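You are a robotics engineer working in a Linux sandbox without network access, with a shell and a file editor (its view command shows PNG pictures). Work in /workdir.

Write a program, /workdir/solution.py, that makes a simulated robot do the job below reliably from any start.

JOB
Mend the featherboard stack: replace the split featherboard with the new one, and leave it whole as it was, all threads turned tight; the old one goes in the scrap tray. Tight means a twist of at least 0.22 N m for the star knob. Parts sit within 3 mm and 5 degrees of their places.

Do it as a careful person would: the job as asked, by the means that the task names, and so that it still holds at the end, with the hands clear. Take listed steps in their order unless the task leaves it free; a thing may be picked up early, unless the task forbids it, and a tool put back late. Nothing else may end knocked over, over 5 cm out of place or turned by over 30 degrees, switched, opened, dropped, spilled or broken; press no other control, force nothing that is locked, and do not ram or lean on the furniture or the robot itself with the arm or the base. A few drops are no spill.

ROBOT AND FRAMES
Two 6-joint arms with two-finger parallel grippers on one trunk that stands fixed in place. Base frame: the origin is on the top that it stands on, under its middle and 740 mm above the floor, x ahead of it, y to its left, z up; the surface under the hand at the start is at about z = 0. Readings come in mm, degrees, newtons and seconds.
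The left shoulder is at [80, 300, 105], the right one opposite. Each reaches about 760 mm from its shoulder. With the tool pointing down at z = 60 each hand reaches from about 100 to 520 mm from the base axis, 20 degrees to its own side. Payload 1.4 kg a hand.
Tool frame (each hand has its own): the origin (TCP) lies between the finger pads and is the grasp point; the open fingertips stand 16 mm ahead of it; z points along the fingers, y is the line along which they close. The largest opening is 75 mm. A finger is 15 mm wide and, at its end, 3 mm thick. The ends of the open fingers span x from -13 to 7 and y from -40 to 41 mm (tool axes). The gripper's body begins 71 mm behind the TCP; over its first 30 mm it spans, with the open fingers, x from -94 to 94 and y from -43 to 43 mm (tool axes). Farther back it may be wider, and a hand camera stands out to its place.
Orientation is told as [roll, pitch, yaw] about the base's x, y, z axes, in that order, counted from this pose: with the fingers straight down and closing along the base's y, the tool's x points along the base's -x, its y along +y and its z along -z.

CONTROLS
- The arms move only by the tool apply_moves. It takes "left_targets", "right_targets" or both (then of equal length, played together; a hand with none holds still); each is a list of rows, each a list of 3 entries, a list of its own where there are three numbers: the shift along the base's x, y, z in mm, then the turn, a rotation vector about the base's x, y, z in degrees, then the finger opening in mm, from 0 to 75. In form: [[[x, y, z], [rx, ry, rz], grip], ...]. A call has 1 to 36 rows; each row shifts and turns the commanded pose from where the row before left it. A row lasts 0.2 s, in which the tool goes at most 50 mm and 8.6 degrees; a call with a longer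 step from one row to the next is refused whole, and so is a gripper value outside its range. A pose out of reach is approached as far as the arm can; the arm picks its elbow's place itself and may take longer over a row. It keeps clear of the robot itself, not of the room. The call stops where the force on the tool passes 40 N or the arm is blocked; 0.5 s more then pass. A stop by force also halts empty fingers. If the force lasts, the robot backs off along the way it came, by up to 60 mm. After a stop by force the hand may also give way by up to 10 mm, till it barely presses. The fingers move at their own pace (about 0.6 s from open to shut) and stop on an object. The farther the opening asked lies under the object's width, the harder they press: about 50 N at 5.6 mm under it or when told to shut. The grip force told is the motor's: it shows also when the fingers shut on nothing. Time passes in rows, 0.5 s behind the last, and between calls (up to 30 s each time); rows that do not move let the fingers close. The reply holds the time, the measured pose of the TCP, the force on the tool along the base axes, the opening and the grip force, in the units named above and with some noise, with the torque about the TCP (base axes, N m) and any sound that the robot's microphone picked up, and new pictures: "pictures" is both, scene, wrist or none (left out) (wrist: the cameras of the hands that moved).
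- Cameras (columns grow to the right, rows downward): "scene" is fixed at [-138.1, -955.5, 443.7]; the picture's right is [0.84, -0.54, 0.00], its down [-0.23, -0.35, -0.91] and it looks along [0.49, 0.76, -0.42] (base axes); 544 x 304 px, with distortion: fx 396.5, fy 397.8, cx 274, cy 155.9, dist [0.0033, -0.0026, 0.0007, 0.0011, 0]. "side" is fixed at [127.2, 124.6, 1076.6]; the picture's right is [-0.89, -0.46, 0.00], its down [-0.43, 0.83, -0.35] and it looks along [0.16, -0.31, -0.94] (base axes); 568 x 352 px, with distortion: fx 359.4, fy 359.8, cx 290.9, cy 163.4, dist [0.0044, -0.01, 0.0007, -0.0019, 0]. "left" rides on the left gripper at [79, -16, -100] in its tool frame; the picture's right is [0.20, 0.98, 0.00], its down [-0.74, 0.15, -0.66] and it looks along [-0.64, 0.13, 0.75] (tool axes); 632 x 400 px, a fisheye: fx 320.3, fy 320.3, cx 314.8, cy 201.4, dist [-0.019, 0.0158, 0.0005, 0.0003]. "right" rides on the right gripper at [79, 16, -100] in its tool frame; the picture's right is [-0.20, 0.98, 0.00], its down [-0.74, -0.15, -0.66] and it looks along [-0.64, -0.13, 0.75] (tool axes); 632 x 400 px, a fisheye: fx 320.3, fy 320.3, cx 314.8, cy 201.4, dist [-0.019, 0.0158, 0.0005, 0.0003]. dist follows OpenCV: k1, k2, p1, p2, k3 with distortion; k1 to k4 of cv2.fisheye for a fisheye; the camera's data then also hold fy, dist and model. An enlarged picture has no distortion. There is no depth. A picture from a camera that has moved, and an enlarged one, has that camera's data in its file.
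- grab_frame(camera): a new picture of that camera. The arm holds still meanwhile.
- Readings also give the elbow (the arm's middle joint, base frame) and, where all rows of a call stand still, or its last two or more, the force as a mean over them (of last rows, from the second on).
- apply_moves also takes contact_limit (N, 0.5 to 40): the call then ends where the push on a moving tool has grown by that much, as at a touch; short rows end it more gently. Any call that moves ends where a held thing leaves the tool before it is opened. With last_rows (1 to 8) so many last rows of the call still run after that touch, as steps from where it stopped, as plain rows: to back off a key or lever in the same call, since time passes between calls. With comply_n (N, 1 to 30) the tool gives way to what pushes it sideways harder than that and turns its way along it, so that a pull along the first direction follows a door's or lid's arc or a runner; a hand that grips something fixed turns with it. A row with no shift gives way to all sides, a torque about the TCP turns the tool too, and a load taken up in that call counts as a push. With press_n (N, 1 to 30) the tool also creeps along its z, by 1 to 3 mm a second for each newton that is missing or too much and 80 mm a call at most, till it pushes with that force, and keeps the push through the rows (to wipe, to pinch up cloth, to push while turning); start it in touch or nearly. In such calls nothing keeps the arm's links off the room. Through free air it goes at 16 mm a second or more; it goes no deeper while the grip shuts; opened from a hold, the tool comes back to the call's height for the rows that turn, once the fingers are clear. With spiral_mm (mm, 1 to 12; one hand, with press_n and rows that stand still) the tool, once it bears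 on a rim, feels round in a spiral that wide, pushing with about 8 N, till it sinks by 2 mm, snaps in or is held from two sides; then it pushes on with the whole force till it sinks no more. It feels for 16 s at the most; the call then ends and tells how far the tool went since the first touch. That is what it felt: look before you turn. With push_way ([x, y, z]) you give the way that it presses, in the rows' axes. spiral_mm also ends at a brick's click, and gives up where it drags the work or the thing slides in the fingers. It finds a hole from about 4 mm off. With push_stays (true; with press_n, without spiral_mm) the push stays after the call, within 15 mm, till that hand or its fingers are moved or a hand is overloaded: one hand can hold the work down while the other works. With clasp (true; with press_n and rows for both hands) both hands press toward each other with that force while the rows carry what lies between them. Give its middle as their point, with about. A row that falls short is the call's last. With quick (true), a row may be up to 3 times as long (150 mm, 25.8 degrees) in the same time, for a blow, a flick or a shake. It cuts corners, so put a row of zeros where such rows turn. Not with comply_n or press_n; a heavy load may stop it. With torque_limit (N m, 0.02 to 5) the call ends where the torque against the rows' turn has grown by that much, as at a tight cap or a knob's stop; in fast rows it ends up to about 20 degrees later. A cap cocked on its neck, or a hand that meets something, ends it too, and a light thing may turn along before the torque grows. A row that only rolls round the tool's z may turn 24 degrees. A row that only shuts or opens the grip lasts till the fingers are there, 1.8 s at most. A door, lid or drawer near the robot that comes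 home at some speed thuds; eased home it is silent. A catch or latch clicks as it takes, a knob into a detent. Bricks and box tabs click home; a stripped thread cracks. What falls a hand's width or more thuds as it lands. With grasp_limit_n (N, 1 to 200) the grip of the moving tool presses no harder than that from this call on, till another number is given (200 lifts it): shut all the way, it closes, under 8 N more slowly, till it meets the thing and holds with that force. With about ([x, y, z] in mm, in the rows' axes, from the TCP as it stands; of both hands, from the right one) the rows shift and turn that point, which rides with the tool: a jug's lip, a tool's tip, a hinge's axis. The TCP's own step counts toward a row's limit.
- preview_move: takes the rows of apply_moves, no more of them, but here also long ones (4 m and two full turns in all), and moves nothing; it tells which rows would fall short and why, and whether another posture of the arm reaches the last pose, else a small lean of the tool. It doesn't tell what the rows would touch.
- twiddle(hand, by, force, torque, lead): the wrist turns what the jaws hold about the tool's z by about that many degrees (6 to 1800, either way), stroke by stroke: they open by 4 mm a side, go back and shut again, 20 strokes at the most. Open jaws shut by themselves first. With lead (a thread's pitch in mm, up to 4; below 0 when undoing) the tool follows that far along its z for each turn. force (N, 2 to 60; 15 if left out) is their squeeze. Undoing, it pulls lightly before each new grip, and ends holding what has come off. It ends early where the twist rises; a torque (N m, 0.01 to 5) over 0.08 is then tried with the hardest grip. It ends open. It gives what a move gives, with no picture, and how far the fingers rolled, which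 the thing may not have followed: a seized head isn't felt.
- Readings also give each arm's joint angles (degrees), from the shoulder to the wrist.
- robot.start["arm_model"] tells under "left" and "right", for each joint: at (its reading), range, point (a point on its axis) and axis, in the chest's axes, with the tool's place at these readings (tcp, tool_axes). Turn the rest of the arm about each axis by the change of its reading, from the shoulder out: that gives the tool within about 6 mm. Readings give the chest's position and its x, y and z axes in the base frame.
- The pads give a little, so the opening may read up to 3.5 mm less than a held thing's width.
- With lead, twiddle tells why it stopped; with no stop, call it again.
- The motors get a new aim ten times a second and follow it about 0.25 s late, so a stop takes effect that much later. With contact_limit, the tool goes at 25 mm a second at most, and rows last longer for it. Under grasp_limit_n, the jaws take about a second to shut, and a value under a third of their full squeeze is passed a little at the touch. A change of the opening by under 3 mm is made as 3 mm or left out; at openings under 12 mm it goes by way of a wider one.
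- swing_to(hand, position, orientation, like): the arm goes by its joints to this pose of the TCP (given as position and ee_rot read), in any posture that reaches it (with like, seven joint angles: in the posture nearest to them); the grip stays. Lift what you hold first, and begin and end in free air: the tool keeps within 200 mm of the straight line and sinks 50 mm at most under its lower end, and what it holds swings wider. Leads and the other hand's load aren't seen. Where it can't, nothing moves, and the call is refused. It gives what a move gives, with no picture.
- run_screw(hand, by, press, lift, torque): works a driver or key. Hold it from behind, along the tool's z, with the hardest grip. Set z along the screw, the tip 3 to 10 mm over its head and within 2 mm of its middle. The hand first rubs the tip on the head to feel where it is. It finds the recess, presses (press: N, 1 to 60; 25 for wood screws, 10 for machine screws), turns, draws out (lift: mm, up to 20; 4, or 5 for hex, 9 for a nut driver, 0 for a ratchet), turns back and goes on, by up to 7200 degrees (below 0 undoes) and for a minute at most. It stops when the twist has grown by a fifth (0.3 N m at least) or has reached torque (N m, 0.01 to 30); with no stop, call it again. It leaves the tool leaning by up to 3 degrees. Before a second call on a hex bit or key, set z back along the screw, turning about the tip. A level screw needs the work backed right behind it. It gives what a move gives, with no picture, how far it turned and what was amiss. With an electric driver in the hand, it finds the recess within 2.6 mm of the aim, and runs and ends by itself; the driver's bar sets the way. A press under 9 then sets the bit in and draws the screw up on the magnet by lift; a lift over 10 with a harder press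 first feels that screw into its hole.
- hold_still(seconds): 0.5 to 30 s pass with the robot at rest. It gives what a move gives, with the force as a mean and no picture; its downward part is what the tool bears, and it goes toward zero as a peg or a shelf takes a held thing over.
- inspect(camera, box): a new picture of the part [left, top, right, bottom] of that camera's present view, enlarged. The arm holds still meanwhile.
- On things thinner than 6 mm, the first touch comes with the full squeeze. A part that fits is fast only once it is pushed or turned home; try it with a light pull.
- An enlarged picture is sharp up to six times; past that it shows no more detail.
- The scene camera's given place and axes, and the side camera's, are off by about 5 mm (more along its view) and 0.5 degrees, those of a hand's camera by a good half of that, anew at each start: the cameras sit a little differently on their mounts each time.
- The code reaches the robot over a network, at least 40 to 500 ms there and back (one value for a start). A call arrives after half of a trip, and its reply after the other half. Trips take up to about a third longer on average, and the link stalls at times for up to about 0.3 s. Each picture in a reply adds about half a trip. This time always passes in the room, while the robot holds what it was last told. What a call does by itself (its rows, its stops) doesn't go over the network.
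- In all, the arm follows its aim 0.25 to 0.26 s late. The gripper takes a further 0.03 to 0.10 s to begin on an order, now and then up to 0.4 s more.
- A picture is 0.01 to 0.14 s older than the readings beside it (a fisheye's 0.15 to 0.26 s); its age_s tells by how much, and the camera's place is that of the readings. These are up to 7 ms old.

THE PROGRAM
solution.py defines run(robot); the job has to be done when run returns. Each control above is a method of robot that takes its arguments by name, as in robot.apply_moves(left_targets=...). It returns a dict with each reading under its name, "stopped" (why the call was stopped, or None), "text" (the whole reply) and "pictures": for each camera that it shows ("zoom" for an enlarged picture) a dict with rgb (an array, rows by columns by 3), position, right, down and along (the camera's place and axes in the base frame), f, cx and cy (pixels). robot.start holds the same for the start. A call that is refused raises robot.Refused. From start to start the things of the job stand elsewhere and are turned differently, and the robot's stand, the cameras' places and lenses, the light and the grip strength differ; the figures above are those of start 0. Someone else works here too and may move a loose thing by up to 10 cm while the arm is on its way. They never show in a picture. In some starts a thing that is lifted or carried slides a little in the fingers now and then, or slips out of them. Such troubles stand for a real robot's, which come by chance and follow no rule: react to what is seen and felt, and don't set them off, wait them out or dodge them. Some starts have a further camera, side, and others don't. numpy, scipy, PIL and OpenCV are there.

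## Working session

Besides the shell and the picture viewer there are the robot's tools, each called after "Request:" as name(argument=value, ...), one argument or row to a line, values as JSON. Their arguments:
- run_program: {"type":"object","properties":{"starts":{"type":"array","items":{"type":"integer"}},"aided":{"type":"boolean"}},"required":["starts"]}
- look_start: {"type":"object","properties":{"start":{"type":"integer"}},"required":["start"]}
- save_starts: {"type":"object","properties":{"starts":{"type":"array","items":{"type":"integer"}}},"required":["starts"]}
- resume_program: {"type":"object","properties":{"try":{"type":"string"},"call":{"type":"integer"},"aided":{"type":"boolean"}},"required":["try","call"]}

Start 0 reads:
time: 0.0
left_position: [395.4, 297.4, 112.8]
left_ee_rot: [-0.1, 1.8, 0.0]
left_contact_force: [0.2, -0.5, -0.2]
left_torque: [0.01, -0.01, 0.02]
left_width: 75.1
left_finger_force: 0.1
left_joint angles: [0.4, 25.8, 0.0, 76.0, 80.1, 89.9, 0.3]
left_elbow: [194.9, 299.1, 342.9]
right_position: [398.7, -295.9, 119.1]
right_ee_rot: [0.6, 1.5, 0.0]
right_contact_force: [0.4, -0.8, 0.4]
right_torque: [0.03, 0.03, -0.01]
right_width: 75.1
right_finger_force: 0.1
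right_joint angles: [0.3, 26.4, 0.0, 73.6, 81.5, 89.4, 0.3]
right_elbow: [197.0, -299.2, 342.0]
chest position: [-0.1, -0.1, 105.1]
chest axes: [[1.0, 0.0, 0.0], [0.0, 1.0, 0.0], [0.0, 0.0, 1.0]]
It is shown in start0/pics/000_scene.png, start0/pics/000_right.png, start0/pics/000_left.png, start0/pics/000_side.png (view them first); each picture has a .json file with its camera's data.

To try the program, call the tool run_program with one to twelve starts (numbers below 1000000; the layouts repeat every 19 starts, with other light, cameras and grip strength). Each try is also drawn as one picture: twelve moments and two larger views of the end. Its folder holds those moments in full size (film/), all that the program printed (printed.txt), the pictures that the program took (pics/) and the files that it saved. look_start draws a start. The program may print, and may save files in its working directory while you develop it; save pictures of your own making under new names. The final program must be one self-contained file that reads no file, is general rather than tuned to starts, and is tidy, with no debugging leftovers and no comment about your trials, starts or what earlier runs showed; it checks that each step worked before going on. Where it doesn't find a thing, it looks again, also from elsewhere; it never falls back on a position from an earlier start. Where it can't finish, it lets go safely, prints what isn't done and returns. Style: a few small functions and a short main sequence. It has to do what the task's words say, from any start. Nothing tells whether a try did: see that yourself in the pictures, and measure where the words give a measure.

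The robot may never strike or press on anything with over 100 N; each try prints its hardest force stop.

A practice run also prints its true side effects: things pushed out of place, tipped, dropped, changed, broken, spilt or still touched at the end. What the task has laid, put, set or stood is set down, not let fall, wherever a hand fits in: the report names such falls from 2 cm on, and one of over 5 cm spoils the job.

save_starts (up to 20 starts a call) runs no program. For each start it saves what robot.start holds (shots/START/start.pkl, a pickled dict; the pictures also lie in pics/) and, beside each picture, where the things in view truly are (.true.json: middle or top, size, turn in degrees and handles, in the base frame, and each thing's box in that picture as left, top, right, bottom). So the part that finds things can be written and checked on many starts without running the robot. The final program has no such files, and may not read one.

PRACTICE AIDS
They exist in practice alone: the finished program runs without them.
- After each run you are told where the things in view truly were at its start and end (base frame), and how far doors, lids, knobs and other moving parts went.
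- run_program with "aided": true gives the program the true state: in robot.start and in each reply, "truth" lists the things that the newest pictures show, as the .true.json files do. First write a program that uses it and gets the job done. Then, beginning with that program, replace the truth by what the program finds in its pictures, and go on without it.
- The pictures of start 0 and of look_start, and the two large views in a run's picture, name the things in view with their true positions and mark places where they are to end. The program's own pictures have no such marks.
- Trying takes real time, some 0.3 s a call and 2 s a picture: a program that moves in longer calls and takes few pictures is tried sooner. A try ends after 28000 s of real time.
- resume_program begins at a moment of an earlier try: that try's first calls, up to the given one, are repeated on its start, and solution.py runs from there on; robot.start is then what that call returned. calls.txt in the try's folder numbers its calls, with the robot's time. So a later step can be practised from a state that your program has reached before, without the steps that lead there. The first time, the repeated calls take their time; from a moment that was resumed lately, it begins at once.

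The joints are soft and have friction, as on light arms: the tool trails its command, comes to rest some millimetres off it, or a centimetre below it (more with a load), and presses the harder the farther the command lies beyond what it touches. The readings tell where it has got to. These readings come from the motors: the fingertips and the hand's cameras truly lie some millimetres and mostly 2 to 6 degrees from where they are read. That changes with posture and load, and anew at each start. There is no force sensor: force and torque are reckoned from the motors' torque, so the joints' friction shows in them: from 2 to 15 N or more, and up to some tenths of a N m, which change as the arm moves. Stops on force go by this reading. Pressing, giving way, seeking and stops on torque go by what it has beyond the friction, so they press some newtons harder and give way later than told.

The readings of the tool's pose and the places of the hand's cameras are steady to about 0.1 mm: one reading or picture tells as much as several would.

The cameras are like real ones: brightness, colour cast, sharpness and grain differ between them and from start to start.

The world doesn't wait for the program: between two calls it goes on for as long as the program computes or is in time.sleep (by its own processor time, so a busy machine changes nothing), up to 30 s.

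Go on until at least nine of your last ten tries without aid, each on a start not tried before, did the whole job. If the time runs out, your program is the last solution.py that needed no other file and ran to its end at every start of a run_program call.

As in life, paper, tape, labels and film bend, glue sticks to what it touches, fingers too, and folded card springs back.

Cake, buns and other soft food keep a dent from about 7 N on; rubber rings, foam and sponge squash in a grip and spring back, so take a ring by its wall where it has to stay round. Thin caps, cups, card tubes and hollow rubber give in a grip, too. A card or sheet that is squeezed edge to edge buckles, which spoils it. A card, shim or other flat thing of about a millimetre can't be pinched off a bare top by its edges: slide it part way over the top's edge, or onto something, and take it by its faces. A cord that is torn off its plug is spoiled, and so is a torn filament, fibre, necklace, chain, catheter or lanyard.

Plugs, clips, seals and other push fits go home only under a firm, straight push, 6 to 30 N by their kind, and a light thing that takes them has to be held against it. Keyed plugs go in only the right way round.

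```bash
cd /workdir; ls -laR . | head -50; for f in start0/pics/*.json; do echo $f; cat $f; echo; done; nproc; free -g; python3 -c "import cv2, scipy, numpy, sys; print(cv2.__version__, scipy.__version__, numpy.__version__, sys.version)"
```

```text
.:
total 16
drwxr-xr-x  4 agent agent 4096 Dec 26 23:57 .
drwxr-xr-x 22 root  root  4096 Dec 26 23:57 ..
drwxr-xr-x  2 agent agent 4096 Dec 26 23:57 pics
drwxr-xr-x  3 agent agent 4096 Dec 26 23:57 start0

./pics:
total 8
drwxr-xr-x 2 agent agent 4096 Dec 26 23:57 .
drwxr-xr-x 4 agent agent 4096 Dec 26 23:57 ..

./start0:
total 12
drwxr-xr-x 3 agent agent 4096 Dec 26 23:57 .
drwxr-xr-x 4 agent agent 4096 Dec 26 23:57 ..
drwxr-xr-x 2 agent agent 4096 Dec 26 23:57 pics

./start0/pics:
total 1228
drwxr-xr-x 2 agent agent   4096 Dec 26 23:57 .
drwxr-xr-x 3 agent agent   4096 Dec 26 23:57 ..
-rw-r--r-- 1 agent agent    267 Jan  1  1970 000_left.json
-rw-r--r-- 1 agent agent 301259 Jan  1  1970 000_left.png
-rw-r--r-- 1 agent agent    271 Jan  1  1970 000_right.json
-rw-r--r-- 1 agent agent 359287 Jan  1  1970 000_right.png
-rw-r--r-- 1 agent agent    273 Jan  1  1970 000_scene.json
-rw-r--r-- 1 agent agent 255515 Jan  1  1970 000_scene.png
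-rw-r--r-- 1 agent agent    274 Jan  1  1970 000_side.json
-rw-r--r-- 1 agent agent 309177 Jan  1  1970 000_side.png
start0/pics/000_left.json
{"position": [319.4, 280.5, 215.0], "right": [-0.2016, 0.9795, 0.004], "down": [0.7596, 0.1538, 0.632], "along": [0.6184, 0.1304, -0.775], "f": 320.3, "cx": 314.8, "cy": 201.4, "fy": 320.3, "dist": [-0.019, 0.0158, 0.0005, 0.0003], "model": "fisheye", "age_s": 0.233}
start0/pics/000_right.json
{"position": [322.9, -281.6, 220.9], "right": [0.2037, 0.9791, 0.0038], "down": [0.7554, -0.1597, 0.6354], "along": [0.6228, -0.1266, -0.7721], "f": 320.3, "cx": 314.8, "cy": 201.4, "fy": 320.3, "dist": [-0.019, 0.0158, 0.0005, 0.0003], "model": "fisheye", "age_s": 0.17}
start0/pics/000_scene.json
{"position": [-138.1, -955.5, 443.7], "right": [0.8406, -0.5416, 0.0], "down": [-0.226, -0.3507, -0.9088], "along": [0.4922, 0.764, -0.4172], "f": 396.5, "cx": 274.0, "cy": 155.9, "fy": 397.8, "dist": [0.0033, -0.0026, 0.0007, 0.0011, 0], "model": "radial", "age_s": 0.083}
start0/pics/000_side.json
{"position": [127.2, 124.6, 1076.6], "right": [-0.8886, -0.4587, 0.0], "down": [-0.4296, 0.8323, -0.3504], "along": [0.1607, -0.3113, -0.9366], "f": 359.4, "cx": 290.9, "cy": 163.4, "fy": 359.8, "dist": [0.0044, -0.01, 0.0007, -0.0019, 0], "model": "radial", "age_s": 0.071}
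2
               total        used        free      shared  buff/cache   available
Mem:               3           0           3           0           0           3
Swap:              0           0           0
4.12.0 1.16.1 2.3.5 3.13.15 (main, Aug  5 2026, 12:25:43) [GCC 15.3.0]
```

View /workdir/start0/pics/000_scene.png

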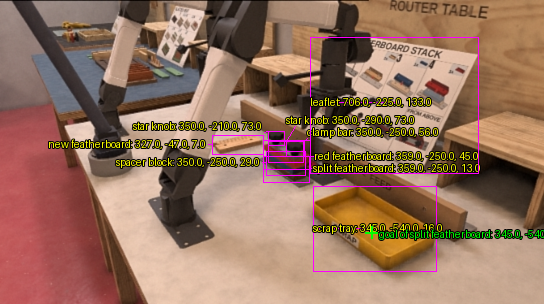

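View /workdir/start0/pics/000_right.png

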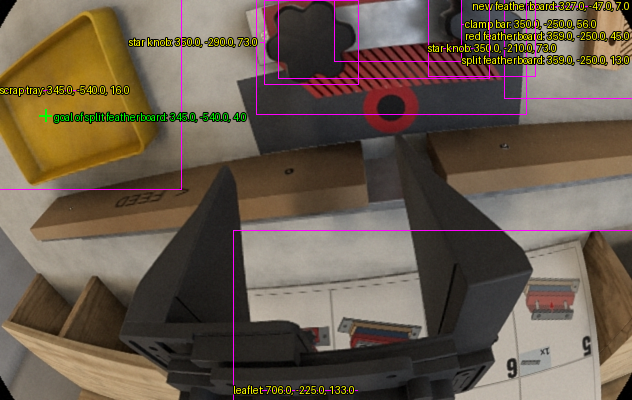

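View /workdir/start0/pics/000_left.png

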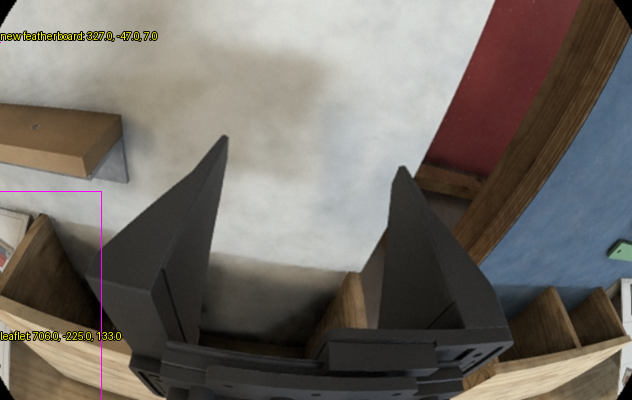

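View /workdir/start0/pics/000_side.png

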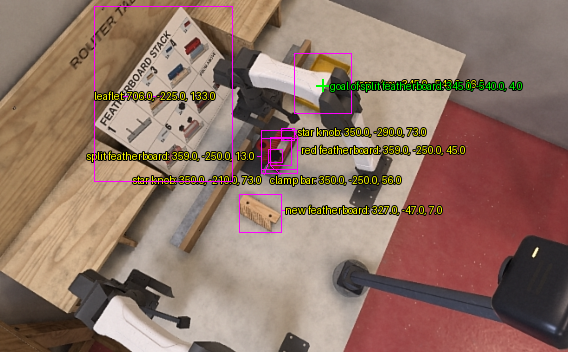

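Request:
save_starts(
  starts=[0,1,2,3,4,5,6,7,8,9,10,11,12,13,14,15,16,17,18],
)

```text
shots/0: start.pkl, pics/000_scene.true.json, pics/000_right.true.json, pics/000_left.true.json, pics/000_side.true.json
shots/1: start.pkl, pics/000_scene.true.json, pics/000_right.true.json, pics/000_left.true.json, pics/000_side.true.json
shots/2: start.pkl, pics/000_scene.true.json, pics/000_right.true.json, pics/000_left.true.json, pics/000_side.true.json
shots/3: start.pkl, pics/000_scene.true.json, pics/000_right.true.json, pics/000_left.true.json, pics/000_side.true.json
shots/4: start.pkl, pics/000_scene.true.json, pics/000_right.true.json, pics/000_left.true.json, pics/000_side.true.json
shots/5: start.pkl, pics/000_scene.true.json, pics/000_right.true.json, pics/000_left.true.json, pics/000_side.true.json
shots/6: start.pkl, pics/000_scene.true.json, pics/000_right.true.json, pics/000_left.true.json, pics/000_side.true.json
shots/7: start.pkl, pics/000_scene.true.json, pics/000_right.true.json, pics/000_left.true.json, pics/000_side.true.json
shots/8: start.pkl, pics/000_scene.true.json, pics/000_right.true.json, pics/000_left.true.json, pics/000_side.true.json
shots/9: start.pkl, pics/000_scene.true.json, pics/000_right.true.json, pics/000_left.true.json, pics/000_side.true.json
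shots/10: start.pkl, pics/000_scene.true.json, pics/000_right.true.json, pics/000_left.true.json, pics/000_side.true.json
shots/11: start.pkl, pics/000_scene.true.json, pics/000_right.true.json, pics/000_left.true.json, pics/000_side.true.json
shots/12: start.pkl, pics/000_scene.true.json, pics/000_right.true.json, pics/000_left.true.json, pics/000_side.true.json
shots/13: start.pkl, pics/000_scene.true.json, pics/000_right.true.json, pics/000_left.true.json, pics/000_side.true.json
shots/14: start.pkl, pics/000_scene.true.json, pics/000_right.true.json, pics/000_left.true.json, pics/000_side.true.json
shots/15: start.pkl, pics/000_scene.true.json, pics/000_right.true.json, pics/000_left.true.json, pics/000_side.true.json
shots/16: start.pkl, pics/000_scene.true.json, pics/000_right.true.json, pics/000_left.true.json, pics/000_side.true.json
shots/17: start.pkl, pics/000_scene.true.json, pics/000_right.true.json, pics/000_left.true.json, pics/000_side.true.json
shots/18: start.pkl, pics/000_scene.true.json, pics/000_right.true.json, pics/000_left.true.json, pics/000_side.true.json
```

```bash
cd /workdir; ls -R shots | head -40; cat shots/0/pics/*scene.true.json
```

```text
shots:
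0
1
10
11
12
13
14
15
16
17
18
2
3
4
5
6
7
8
9

shots/0:
pics
start.pkl

shots/0/pics:
000_left.json
000_left.png
000_left.true.json
000_right.json
000_right.png
000_right.true.json
000_scene.json
000_scene.png
000_scene.true.json
000_side.json
000_side.png
000_side.true.json

shots/1:
{"time_s": 0.0, "things": [{"name": "new featherboard", "centre": [327.0, -47.0, 7.0], "size": [130.0, 58.0, 14.0], "yaw": -3.0, "tilt": 0, "foot_top_z": [0.0, 14.0], "box": [212, 135, 263, 154]}, {"name": "spacer block", "centre": [350.0, -250.0, 29.0], "size": [116.0, 36.0, 18.0], "yaw": -90.0, "tilt": 0, "foot_top_z": [20.0, 38.0], "box": [266, 151, 305, 175]}, {"name": "red featherboard", "centre": [359.0, -250.0, 45.0], "size": [130.0, 58.0, 14.0], "yaw": -90.0, "tilt": 0, "foot_top_z": [38.0, 52.0], "box": [263, 140, 310, 169]}, {"name": "clamp bar", "centre": [350.0, -250.0, 56.0], "size": [112.0, 24.0, 8.0], "yaw": -90.0, "tilt": 0, "foot_top_z": [52.0, 60.0], "box": [268, 141, 303, 162]}, {"name": "star knob", "centre": [350.0, -210.0, 73.0], "size": [39.0, 39.0, 27.0], "yaw": -90.0, "tilt": 0, "foot_top_z": [60.0, 87.0], "box": [268, 131, 284, 145]}, {"name": "star knob", "centre": [350.0, -290.0, 73.0], "size": [39.0, 39.0, 27.0], "yaw": -90.0, "tilt": 0, "foot_top_z": [60.0, 87.0], "box": [286, 141, 304, 156]}, {"name": "split featherboard", "centre": [359.0, -250.0, 13.0], "size": [130.0, 58.0, 14.0], "yaw": -90.0, "tilt": 0, "foot_top_z": [6.0, 20.0], "box": [263, 156, 309, 182]}, {"name": "scrap tray", "top": [345.0, -540.0, 4.0], "size": [194.0, 119.0], "yaw": -90.0}, {"name": "scrap tray", "centre": [345.0, -540.0, 16.0], "size": [200.0, 125.0, 32.0], "yaw": -90.0, "tilt": 0, "foot_top_z": [0.0, 32.0], "box": [313, 186, 436, 271]}, {"name": "leaflet", "centre": [706.0, -225.0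, 133.0], "size": [420.0, 193.0, 265.0], "yaw": -88.0, "tilt": 0, "foot_top_z": [0.0, 265.0], "box": [310, 37, 478, 173]}]}
```

```bash
cd /workdir; cat > /tmp/summ.py <<'E'
import json,glob,pickle,numpy as np
for s in range(19):
    th={}
    for f in glob.glob(f'shots/{s}/pics/*.true.json'):
        for t in json.load(open(f))['things']:
            if 'centre' in t: th[(t['name'],tuple(t['centre']))]=t
    st=pickle.load(open(f'shots/{s}/start.pkl','rb'))
    print('==',s,list(st['pictures']),st['left_position'],st['right_position'],st['chest position'] if 'chest position' in st else '')
    for k in sorted(th): t=th[k]; print('   ',t['name'],t['centre'],t['size'],t['yaw'])
st=pickle.load(open(f'shots/0/start.pkl','rb'))
for k,v in st.items():
    if k!='pictures': print(k,':',v)
for k,v in st['pictures'].items(): print(k,{a:(b if a!='rgb' else b.shape) for a,b in v.items()})
E
python3 /tmp/summ.py
```

```text
== 0 ['scene', 'right', 'left', 'side'] [395.4, 297.4, 112.8] [398.7, -295.9, 119.1] [-0.1, -0.1, 105.1]
    clamp bar [350.0, -250.0, 56.0] [112.0, 24.0, 8.0] -90.0
    leaflet [706.0, -225.0, 133.0] [420.0, 193.0, 265.0] -88.0
    new featherboard [327.0, -47.0, 7.0] [130.0, 58.0, 14.0] -3.0
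    red featherboard [359.0, -250.0, 45.0] [130.0, 58.0, 14.0] -90.0
    scrap tray [345.0, -540.0, 16.0] [200.0, 125.0, 32.0] -90.0
    spacer block [350.0, -250.0, 29.0] [116.0, 36.0, 18.0] -90.0
    split featherboard [359.0, -250.0, 13.0] [130.0, 58.0, 14.0] -90.0
    star knob [350.0, -290.0, 73.0] [39.0, 39.0, 27.0] -90.0
    star knob [350.0, -210.0, 73.0] [39.0, 39.0, 27.0] -90.0
== 1 ['scene', 'right', 'left', 'side'] [395.8, 297.1, 115.0] [396.3, -297.0, 122.7] [-0.2, -0.1, 104.9]
    clamp bar [350.0, -250.0, 56.0] [112.0, 24.0, 8.0] -90.0
    leaflet [703.0, -261.0, 133.0] [420.0, 193.0, 265.0] -89.0
    new featherboard [259.0, -264.0, 7.0] [130.0, 58.0, 14.0] 99.0
    red featherboard [359.0, -250.0, 45.0] [130.0, 58.0, 14.0] -90.0
    scrap tray [345.0, -540.0, 16.0] [200.0, 125.0, 32.0] -90.0
    spacer block [350.0, -250.0, 29.0] [116.0, 36.0, 18.0] -90.0
    split featherboard [359.0, -250.0, 13.0] [130.0, 58.0, 14.0] -90.0
    star knob [350.0, -290.0, 73.0] [39.0, 39.0, 27.0] -90.0
    star knob [350.0, -210.0, 73.0] [39.0, 39.0, 27.0] -90.0
== 2 ['scene', 'right', 'left', 'side'] [397.7, 296.8, 104.3] [398.2, -297.2, 120.4] [0.0, 0.1, 105.0]
    clamp bar [350.0, -200.0, 56.0] [112.0, 24.0, 8.0] -90.0
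    leaflet [653.0, -214.0, 133.0] [420.0, 193.0, 265.0] -92.0
    new featherboard [221.0, -143.0, 7.0] [130.0, 58.0, 14.0] 63.0
    red featherboard [359.0, -200.0, 45.0] [130.0, 58.0, 14.0] -90.0
    scrap tray [345.0, -490.0, 16.0] [200.0, 125.0, 32.0] -90.0
    spacer block [350.0, -200.0, 29.0] [116.0, 36.0, 18.0] -90.0
    split featherboard [359.0, -200.0, 13.0] [130.0, 58.0, 14.0] -90.0
    star knob [350.0, -240.0, 73.0] [39.0, 39.0, 27.0] -90.0
    star knob [350.0, -160.0, 73.0] [39.0, 39.0, 27.0] -90.0
== 3 ['scene', 'right', 'left', 'side'] [397.7, 297.2, 104.6] [398.0, -297.2, 120.6] [-0.1, 0.1, 105.1]
    clamp bar [350.0, -250.0, 56.0] [112.0, 24.0, 8.0] -90.0
    leaflet [689.0, -238.0, 133.0] [420.0, 193.0, 265.0] -91.0
    new featherboard [193.0, -186.0, 7.0] [130.0, 58.0, 14.0] -112.0
    red featherboard [359.0, -250.0, 45.0] [130.0, 58.0, 14.0] -90.0
    scrap tray [345.0, -540.0, 16.0] [200.0, 125.0, 32.0] -90.0
    spacer block [350.0, -250.0, 29.0] [116.0, 36.0, 18.0] -90.0
    split featherboard [359.0, -250.0, 13.0] [130.0, 58.0, 14.0] -90.0
    star knob [350.0, -290.0, 73.0] [39.0, 39.0, 27.0] -90.0
    star knob [350.0, -210.0, 73.0] [39.0, 39.0, 27.0] -90.0
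== 4 ['scene', 'right', 'left', 'side'] [396.3, 296.7, 116.8] [397.2, -297.0, 123.2] [-0.1, -0.1, 105.0]
    clamp bar [350.0, -250.0, 56.0] [112.0, 24.0, 8.0] -90.0
    leaflet [673.0, -224.0, 133.0] [420.0, 193.0, 265.0] -94.0
    new featherboard [315.0, -58.0, 7.0] [130.0, 58.0, 14.0] 135.0
    red featherboard [359.0, -250.0, 45.0] [130.0, 58.0, 14.0] -90.0
    scrap tray [345.0, -540.0, 16.0] [200.0, 125.0, 32.0] -90.0
    spacer block [350.0, -250.0, 29.0] [116.0, 36.0, 18.0] -90.0
    split featherboard [359.0, -250.0, 13.0] [130.0, 58.0, 14.0] -90.0
    star knob [350.0, -290.0, 73.0] [39.0, 39.0, 27.0] -90.0
    star knob [350.0, -210.0, 73.0] [39.0, 39.0, 27.0] -90.0
== 5 ['scene', 'right', 'left', 'side'] [396.2, 297.2, 113.6] [397.7, -296.8, 120.9] [-0.3, -0.1, 104.9]
    clamp bar [350.0, -250.0, 56.0] [112.0, 24.0, 8.0] -90.0
    leaflet [685.0, -232.0, 133.0] [420.0, 193.0, 265.0] -86.0
    new featherboard [254.0, -32.0, 7.0] [130.0, 58.0, 14.0] -57.0
    red featherboard [359.0, -250.0, 45.0] [130.0, 58.0, 14.0] -90.0
    scrap tray [345.0, -540.0, 16.0] [200.0, 125.0, 32.0] -90.0
    spacer block [350.0, -250.0, 29.0] [116.0, 36.0, 18.0] -90.0
    split featherboard [359.0, -250.0, 13.0] [130.0, 58.0, 14.0] -90.0
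    star knob [350.0, -290.0, 73.0] [39.0, 39.0, 27.0] -90.0
    star knob [350.0, -210.0, 73.0] [39.0, 39.0, 27.0] -90.0
== 6 ['scene', 'right', 'left', 'side'] [397.7, 296.8, 107.2] [399.0, -299.3, 126.8] [0.0, -0.0, 105.0]
    clamp bar [350.0, -200.0, 56.0] [112.0, 24.0, 8.0] -90.0
    leaflet [664.0, -188.0, 133.0] [420.0, 193.0, 265.0] -94.0
    new featherboard [291.0, -17.0, 7.0] [130.0, 58.0, 14.0] -26.0
    red featherboard [359.0, -200.0, 45.0] [130.0, 58.0, 14.0] -90.0
    scrap tray [345.0, -490.0, 16.0] [200.0, 125.0, 32.0] -90.0
    spacer block [350.0, -200.0, 29.0] [116.0, 36.0, 18.0] -90.0
    split featherboard [359.0, -200.0, 13.0] [130.0, 58.0, 14.0] -90.0
    star knob [350.0, -240.0, 73.0] [39.0, 39.0, 27.0] -90.0
    star knob [350.0, -160.0, 73.0] [39.0, 39.0, 27.0] -90.0
== 7 ['scene', 'right', 'left', 'side'] [395.2, 297.3, 114.7] [397.6, -297.3, 120.4] [0.1, 0.0, 105.1]
    clamp bar [350.0, -250.0, 56.0] [112.0, 24.0, 8.0] -90.0
    leaflet [691.0, -283.0, 133.0] [420.0, 193.0, 265.0] -92.0
    new featherboard [284.0, -52.0, 7.0] [130.0, 58.0, 14.0] 171.0
    red featherboard [359.0, -250.0, 45.0] [130.0, 58.0, 14.0] -90.0
    scrap tray [345.0, -540.0, 16.0] [200.0, 125.0, 32.0] -90.0
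    spacer block [350.0, -250.0, 29.0] [116.0, 36.0, 18.0] -90.0
    split featherboard [359.0, -250.0, 13.0] [130.0, 58.0, 14.0] -90.0
    star knob [350.0, -290.0, 73.0] [39.0, 39.0, 27.0] -90.0
    star knob [350.0, -210.0, 73.0] [39.0, 39.0, 27.0] -90.0
== 8 ['scene', 'right', 'left', 'side'] [396.7, 296.8, 114.2] [398.0, -297.0, 121.2] [0.2, -0.1, 104.8]
    clamp bar [350.0, -300.0, 56.0] [112.0, 24.0, 8.0] -90.0
    leaflet [670.0, -319.0, 133.0] [420.0, 193.0, 265.0] -95.0
    new featherboard [217.0, -26.0, 7.0] [130.0, 58.0, 14.0] -73.0
    red featherboard [359.0, -300.0, 45.0] [130.0, 58.0, 14.0] -90.0
    scrap tray [345.0, -590.0, 16.0] [200.0, 125.0, 32.0] -90.0
    spacer block [350.0, -300.0, 29.0] [116.0, 36.0, 18.0] -90.0
    split featherboard [359.0, -300.0, 13.0] [130.0, 58.0, 14.0] -90.0
    star knob [350.0, -340.0, 73.0] [39.0, 39.0, 27.0] -90.0
    star knob [350.0, -260.0, 73.0] [39.0, 39.0, 27.0] -90.0
== 9 ['scene', 'right', 'left', 'side'] [397.3, 297.4, 111.0] [397.8, -296.9, 118.6] [-0.0, -0.1, 105.1]
    clamp bar [350.0, -250.0, 56.0] [112.0, 24.0, 8.0] -90.0
    leaflet [678.0, -240.0, 133.0] [420.0, 193.0, 265.0] -103.0
    new featherboard [278.0, -64.0, 7.0] [130.0, 58.0, 14.0] 84.0
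    red featherboard [359.0, -250.0, 45.0] [130.0, 58.0, 14.0] -90.0
    scrap tray [345.0, -540.0, 16.0] [200.0, 125.0, 32.0] -90.0
    spacer block [350.0, -250.0, 29.0] [116.0, 36.0, 18.0] -90.0
    split featherboard [359.0, -250.0, 13.0] [130.0, 58.0, 14.0] -90.0
    star knob [350.0, -290.0, 73.0] [39.0, 39.0, 27.0] -90.0
    star knob [350.0, -210.0, 73.0] [39.0, 39.0, 27.0] -90.0
== 10 ['scene', 'right', 'left', 'side'] [396.5, 296.7, 113.3] [397.9, -296.8, 120.2] [0.0, 0.1, 105.0]
    clamp bar [350.0, -200.0, 56.0] [112.0, 24.0, 8.0] -90.0
    leaflet [663.0, -190.0, 133.0] [420.0, 193.0, 265.0] -81.0
    new featherboard [211.0, -80.0, 7.0] [130.0, 58.0, 14.0] -166.0
    red featherboard [359.0, -200.0, 45.0] [130.0, 58.0, 14.0] -90.0
    scrap tray [345.0, -490.0, 16.0] [200.0, 125.0, 32.0] -90.0
    spacer block [350.0, -200.0, 29.0] [116.0, 36.0, 18.0] -90.0
    split featherboard [359.0, -200.0, 13.0] [130.0, 58.0, 14.0] -90.0
    star knob [350.0, -240.0, 73.0] [39.0, 39.0, 27.0] -90.0
    star knob [350.0, -160.0, 73.0] [39.0, 39.0, 27.0] -90.0
== 11 ['scene', 'right', 'left', 'side'] [398.9, 296.8, 118.2] [397.8, -296.7, 120.4] [0.0, 0.1, 105.1]
    clamp bar [350.0, -250.0, 56.0] [112.0, 24.0, 8.0] -90.0
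    leaflet [656.0, -239.0, 133.0] [420.0, 193.0, 265.0] -92.0
    new featherboard [321.0, 16.0, 7.0] [130.0, 58.0, 14.0] 137.0
    red featherboard [359.0, -250.0, 45.0] [130.0, 58.0, 14.0] -90.0
    scrap tray [345.0, -540.0, 16.0] [200.0, 125.0, 32.0] -90.0
    spacer block [350.0, -250.0, 29.0] [116.0, 36.0, 18.0] -90.0
    split featherboard [359.0, -250.0, 13.0] [130.0, 58.0, 14.0] -90.0
    star knob [350.0, -290.0, 73.0] [39.0, 39.0, 27.0] -90.0
    star knob [350.0, -210.0, 73.0] [39.0, 39.0, 27.0] -90.0
== 12 ['scene', 'right', 'left', 'side'] [399.0, 297.0, 120.7] [396.2, -296.8, 123.1] [-0.1, -0.1, 105.0]
    clamp bar [350.0, -300.0, 56.0] [112.0, 24.0, 8.0] -90.0
    leaflet [686.0, -339.0, 133.0] [420.0, 193.0, 265.0] -89.0
    new featherboard [261.0, -4.0, 7.0] [130.0, 58.0, 14.0] -178.0
    red featherboard [359.0, -300.0, 45.0] [130.0, 58.0, 14.0] -90.0
    scrap tray [345.0, -590.0, 16.0] [200.0, 125.0, 32.0] -90.0
    spacer block [350.0, -300.0, 29.0] [116.0, 36.0, 18.0] -90.0
    split featherboard [359.0, -300.0, 13.0] [130.0, 58.0, 14.0] -90.0
    star knob [350.0, -340.0, 73.0] [39.0, 39.0, 27.0] -90.0
    star knob [350.0, -260.0, 73.0] [39.0, 39.0, 27.0] -90.0
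== 13 ['scene', 'right', 'left', 'side'] [398.3, 296.8, 101.7] [398.0, -297.1, 120.7] [0.1, -0.1, 105.0]
    clamp bar [350.0, -250.0, 56.0] [112.0, 24.0, 8.0] -90.0
    leaflet [693.0, -254.0, 133.0] [420.0, 193.0, 265.0] -91.0
    new featherboard [211.0, -59.0, 7.0] [130.0, 58.0, 14.0] 168.0
    red featherboard [359.0, -250.0, 45.0] [130.0, 58.0, 14.0] -90.0
    scrap tray [345.0, -540.0, 16.0] [200.0, 125.0, 32.0] -90.0
    spacer block [350.0, -250.0, 29.0] [116.0, 36.0, 18.0] -90.0
    split featherboard [359.0, -250.0, 13.0] [130.0, 58.0, 14.0] -90.0
    star knob [350.0, -290.0, 73.0] [39.0, 39.0, 27.0] -90.0
    star knob [350.0, -210.0, 73.0] [39.0, 39.0, 27.0] -90.0
== 14 ['scene', 'right', 'left', 'side'] [397.5, 297.0, 113.4] [397.9, -296.8, 120.2] [-0.1, 0.0, 105.0]
    clamp bar [350.0, -250.0, 56.0] [112.0, 24.0, 8.0] -90.0
    leaflet [677.0, -248.0, 133.0] [420.0, 193.0, 265.0] -97.0
    new featherboard [261.0, -29.0, 7.0] [130.0, 58.0, 14.0] 80.0
    red featherboard [359.0, -250.0, 45.0] [130.0, 58.0, 14.0] -90.0
    scrap tray [345.0, -540.0, 16.0] [200.0, 125.0, 32.0] -90.0
    spacer block [350.0, -250.0, 29.0] [116.0, 36.0, 18.0] -90.0
    split featherboard [359.0, -250.0, 13.0] [130.0, 58.0, 14.0] -90.0
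    star knob [350.0, -290.0, 73.0] [39.0, 39.0, 27.0] -90.0
    star knob [350.0, -210.0, 73.0] [39.0, 39.0, 27.0] -90.0
== 15 ['scene', 'right', 'left', 'side'] [397.4, 297.1, 111.4] [398.2, -297.0, 119.3] [-0.1, -0.2, 104.9]
    clamp bar [350.0, -200.0, 56.0] [112.0, 24.0, 8.0] -90.0
    leaflet [688.0, -183.0, 133.0] [420.0, 193.0, 265.0] -87.0
    new featherboard [372.0, 81.0, 7.0] [130.0, 58.0, 14.0] 85.0
    red featherboard [359.0, -200.0, 45.0] [130.0, 58.0, 14.0] -90.0
    scrap tray [345.0, -490.0, 16.0] [200.0, 125.0, 32.0] -90.0
    spacer block [350.0, -200.0, 29.0] [116.0, 36.0, 18.0] -90.0
    split featherboard [359.0, -200.0, 13.0] [130.0, 58.0, 14.0] -90.0
    star knob [350.0, -240.0, 73.0] [39.0, 39.0, 27.0] -90.0
    star knob [350.0, -160.0, 73.0] [39.0, 39.0, 27.0] -90.0
== 16 ['scene', 'right', 'left', 'side'] [394.8, 296.8, 115.4] [396.6, -297.1, 122.0] [-0.0, -0.0, 105.0]
    clamp bar [350.0, -250.0, 56.0] [112.0, 24.0, 8.0] -90.0
    leaflet [680.0, -215.0, 133.0] [420.0, 193.0, 265.0] -92.0
    new featherboard [279.0, -52.0, 7.0] [130.0, 58.0, 14.0] -48.0
    red featherboard [359.0, -250.0, 45.0] [130.0, 58.0, 14.0] -90.0
    scrap tray [345.0, -540.0, 16.0] [200.0, 125.0, 32.0] -90.0
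    spacer block [350.0, -250.0, 29.0] [116.0, 36.0, 18.0] -90.0
    split featherboard [359.0, -250.0, 13.0] [130.0, 58.0, 14.0] -90.0
    star knob [350.0, -290.0, 73.0] [39.0, 39.0, 27.0] -90.0
    star knob [350.0, -210.0, 73.0] [39.0, 39.0, 27.0] -90.0
== 17 ['scene', 'right', 'left', 'side'] [397.0, 297.4, 113.4] [398.4, -297.0, 120.1] [-0.0, -0.0, 105.0]
    clamp bar [350.0, -250.0, 56.0] [112.0, 24.0, 8.0] -90.0
    leaflet [666.0, -265.0, 133.0] [420.0, 193.0, 265.0] -98.0
    new featherboard [274.0, 57.0, 7.0] [130.0, 58.0, 14.0] -12.0
    red featherboard [359.0, -250.0, 45.0] [130.0, 58.0, 14.0] -90.0
    scrap tray [345.0, -540.0, 16.0] [200.0, 125.0, 32.0] -90.0
    spacer block [350.0, -250.0, 29.0] [116.0, 36.0, 18.0] -90.0
    split featherboard [359.0, -250.0, 13.0] [130.0, 58.0, 14.0] -90.0
    star knob [350.0, -290.0, 73.0] [39.0, 39.0, 27.0] -90.0
    star knob [350.0, -210.0, 73.0] [39.0, 39.0, 27.0] -90.0
== 18 ['scene', 'right', 'left', 'side'] [396.7, 297.0, 114.1] [397.5, -297.4, 121.3] [-0.1, 0.1, 104.8]
    clamp bar [350.0, -250.0, 56.0] [112.0, 24.0, 8.0] -90.0
    leaflet [668.0, -273.0, 133.0] [420.0, 193.0, 265.0] -89.0
    new featherboard [194.0, -142.0, 7.0] [130.0, 58.0, 14.0] 34.0
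    red featherboard [359.0, -250.0, 45.0] [130.0, 58.0, 14.0] -90.0
    scrap tray [345.0, -540.0, 16.0] [200.0, 125.0, 32.0] -90.0
    spacer block [350.0, -250.0, 29.0] [116.0, 36.0, 18.0] -90.0
    split featherboard [359.0, -250.0, 13.0] [130.0, 58.0, 14.0] -90.0
    star knob [350.0, -290.0, 73.0] [39.0, 39.0, 27.0] -90.0
    star knob [350.0, -210.0, 73.0] [39.0, 39.0, 27.0] -90.0
stopped : None
text : time: 0.0
left_position: [395.4, 297.4, 112.8]
left_ee_rot: [-0.1, 1.8, 0.0]
left_contact_force: [0.2, -0.5, -0.2]
left_torque: [0.01, -0.01, 0.02]
left_width: 75.1
left_finger_force: 0.1
left_joint angles: [0.4, 25.8, 0.0, 76.0, 80.1, 89.9, 0.3]
left_elbow: [194.9, 299.1, 342.9]
right_position: [398.7, -295.9, 119.1]
right_ee_rot: [0.6, 1.5, 0.0]
right_contact_force: [0.4, -0.8, 0.4]
right_torque: [0.03, 0.03, -0.01]
right_width: 75.1
right_finger_force: 0.1
right_joint angles: [0.3, 26.4, 0.0, 73.6, 81.5, 89.4, 0.3]
right_elbow: [197.0, -299.2, 342.0]
chest position: [-0.1, -0.1, 105.1]
chest axes: [[1.0, 0.0, 0.0], [0.0, 1.0, 0.0], [0.0, 0.0, 1.0]]
time : 0.0
left_position : [395.4, 297.4, 112.8]
left_ee_rot : [-0.1, 1.8, 0.0]
left_contact_force : [0.2, -0.5, -0.2]
left_torque : [0.01, -0.01, 0.02]
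left_width : 75.1
left_finger_force : 0.1
left_joint angles : [0.4, 25.8, 0.0, 76.0, 80.1, 89.9, 0.3]
left_elbow : [194.9, 299.1, 342.9]
right_position : [398.7, -295.9, 119.1]
right_ee_rot : [0.6, 1.5, 0.0]
right_contact_force : [0.4, -0.8, 0.4]
right_torque : [0.03, 0.03, -0.01]
right_width : 75.1
right_finger_force : 0.1
right_joint angles : [0.3, 26.4, 0.0, 73.6, 81.5, 89.4, 0.3]
right_elbow : [197.0, -299.2, 342.0]
chest position : [-0.1, -0.1, 105.1]
chest axes : [[1.0, 0.0, 0.0], [0.0, 1.0, 0.0], [0.0, 0.0, 1.0]]
arm_model : {'left': {'at': [0.35, 25.79, 0.0, 75.97, 80.09, 89.88, 0.33], 'range': [[-148.0, 173.0], [-88.0, 118.0], [0.0, 0.0], [2.0, 175.0], [-88.0, 88.0], [2.0, 178.0], [-118.0, 118.0]], 'point': [[60.0, 300.0, -40.9], [80.0, 299.9, 0.0], [80.0, 299.9, 0.0], [194.8, 299.1, 237.7], [446.9, 297.6, 246.6], [484.0, 297.4, 171.3], [443.4, 297.6, 137.3]], 'axis': [[0.0, 0.0, -1.0], [0.0062, 1.0, 0.0], [0.0, 0.0, 0.0], [0.0062, 1.0, 0.0], [0.0062, 1.0, 0.0], [0.9995, -0.0062, -0.0322], [0.0323, 0.0019, 0.9995]], 'slides': [False, False, False, False, False, False, False], 'tcp': [395.2, 297.3, 7.8], 'tool_axes': [[-0.9995, 0.0004, 0.0323], [0.0003, 1.0, -0.0019], [-0.0323, -0.0019, -0.9995]]}, 'right': {'at': [0.35, 26.37, 0.0, 73.63, 81.5, 89.43, 0.34], 'range': [[-148.0, 173.0], [-88.0, 118.0], [0.0, 0.0], [2.0, 175.0], [-88.0, 88.0], [2.0, 178.0], [-118.0, 118.0]], 'point': [[60.0, -300.0, -40.9], [80.0, -299.9, 0.0], [80.0, -299.9, 0.0], [197.3, -299.1, 236.6], [449.0, -297.6, 253.1], [486.5, -297.4, 178.0], [446.1, -297.3, 143.8]], 'axis': [[0.0, 0.0, 1.0], [-0.0061, 1.0, 0.0], [0.0, 0.0, 0.0], [-0.0061, 1.0, 0.0], [-0.0061, 1.0, 0.0], [-0.9996, -0.0061, 0.0264], [-0.0265, 0.0097, -0.9996]], 'slides': [False, False, False, False, False, False, False], 'tcp':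 [398.6, -296.0, 14.0], 'tool_axes': [[-0.9997, -0.0001, 0.0265], [0.0002, 1.0, 0.0097], [-0.0265, 0.0097, -0.9996]]}}
scene {'position': array([-138.1, -955.5,  443.7]), 'right': array([ 0.8406, -0.5416,  0.    ]), 'down': array([-0.226 , -0.3507, -0.9088]), 'along': array([ 0.4922,  0.764 , -0.4172]), 'f': 396.5, 'cx': 274.0, 'cy': 155.9, 'fy': 397.8, 'dist': array([ 0.0033, -0.0026,  0.0007,  0.0011,  0.    ]), 'model': 'radial', 'age_s': 0.083, 'rgb': (304, 544, 3)}
right {'position': array([ 322.9, -281.6,  220.9]), 'right': array([0.2037, 0.9791, 0.0038]), 'down': array([ 0.7554, -0.1597,  0.6354]), 'along': array([ 0.6228, -0.1266, -0.7721]), 'f': 320.3, 'cx': 314.8, 'cy': 201.4, 'fy': 320.3, 'dist': array([-0.019 ,  0.0158,  0.0005,  0.0003]), 'model': 'fisheye', 'age_s': 0.17, 'rgb': (400, 632, 3)}
left {'position': array([319.4, 280.5, 215. ]), 'right': array([-0.2016,  0.9795,  0.004 ]), 'down': array([0.7596, 0.1538, 0.632 ]), 'along': array([ 0.6184,  0.1304, -0.775 ]), 'f': 320.3, 'cx': 314.8, 'cy': 201.4, 'fy': 320.3, 'dist': array([-0.019 ,  0.0158,  0.0005,  0.0003]), 'model': 'fisheye', 'age_s': 0.233, 'rgb': (400, 632, 3)}
side {'position': array([ 127.2,  124.6, 1076.6]), 'right': array([-0.8886, -0.4587,  0.    ]), 'down': array([-0.4296,  0.8323, -0.3504]), 'along': array([ 0.1607, -0.3113, -0.9366]), 'f': 359.4, 'cx': 290.9, 'cy': 163.4, 'fy': 359.8, 'dist': array([ 0.0044, -0.01  ,  0.0007, -0.0019,  0.    ]), 'model': 'radial', 'age_s': 0.071, 'rgb': (352, 568, 3)}
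```

```bash
cd /workdir; mkdir -p v; cat > /tmp/mont.py <<'E'
import cv2,numpy as np
for cam in ['scene','side','right']:
    ims=[cv2.resize(cv2.imread(f'shots/{s}/pics/000_{cam}.png'),(568,352)) for s in range(12)]
    cv2.imwrite(f'v/m_{cam}.png',np.vstack([np.hstack(ims[i*3:i*3+3]) for i in range(4)]))
E
python3 /tmp/mont.py
```

```text
(no output)
```

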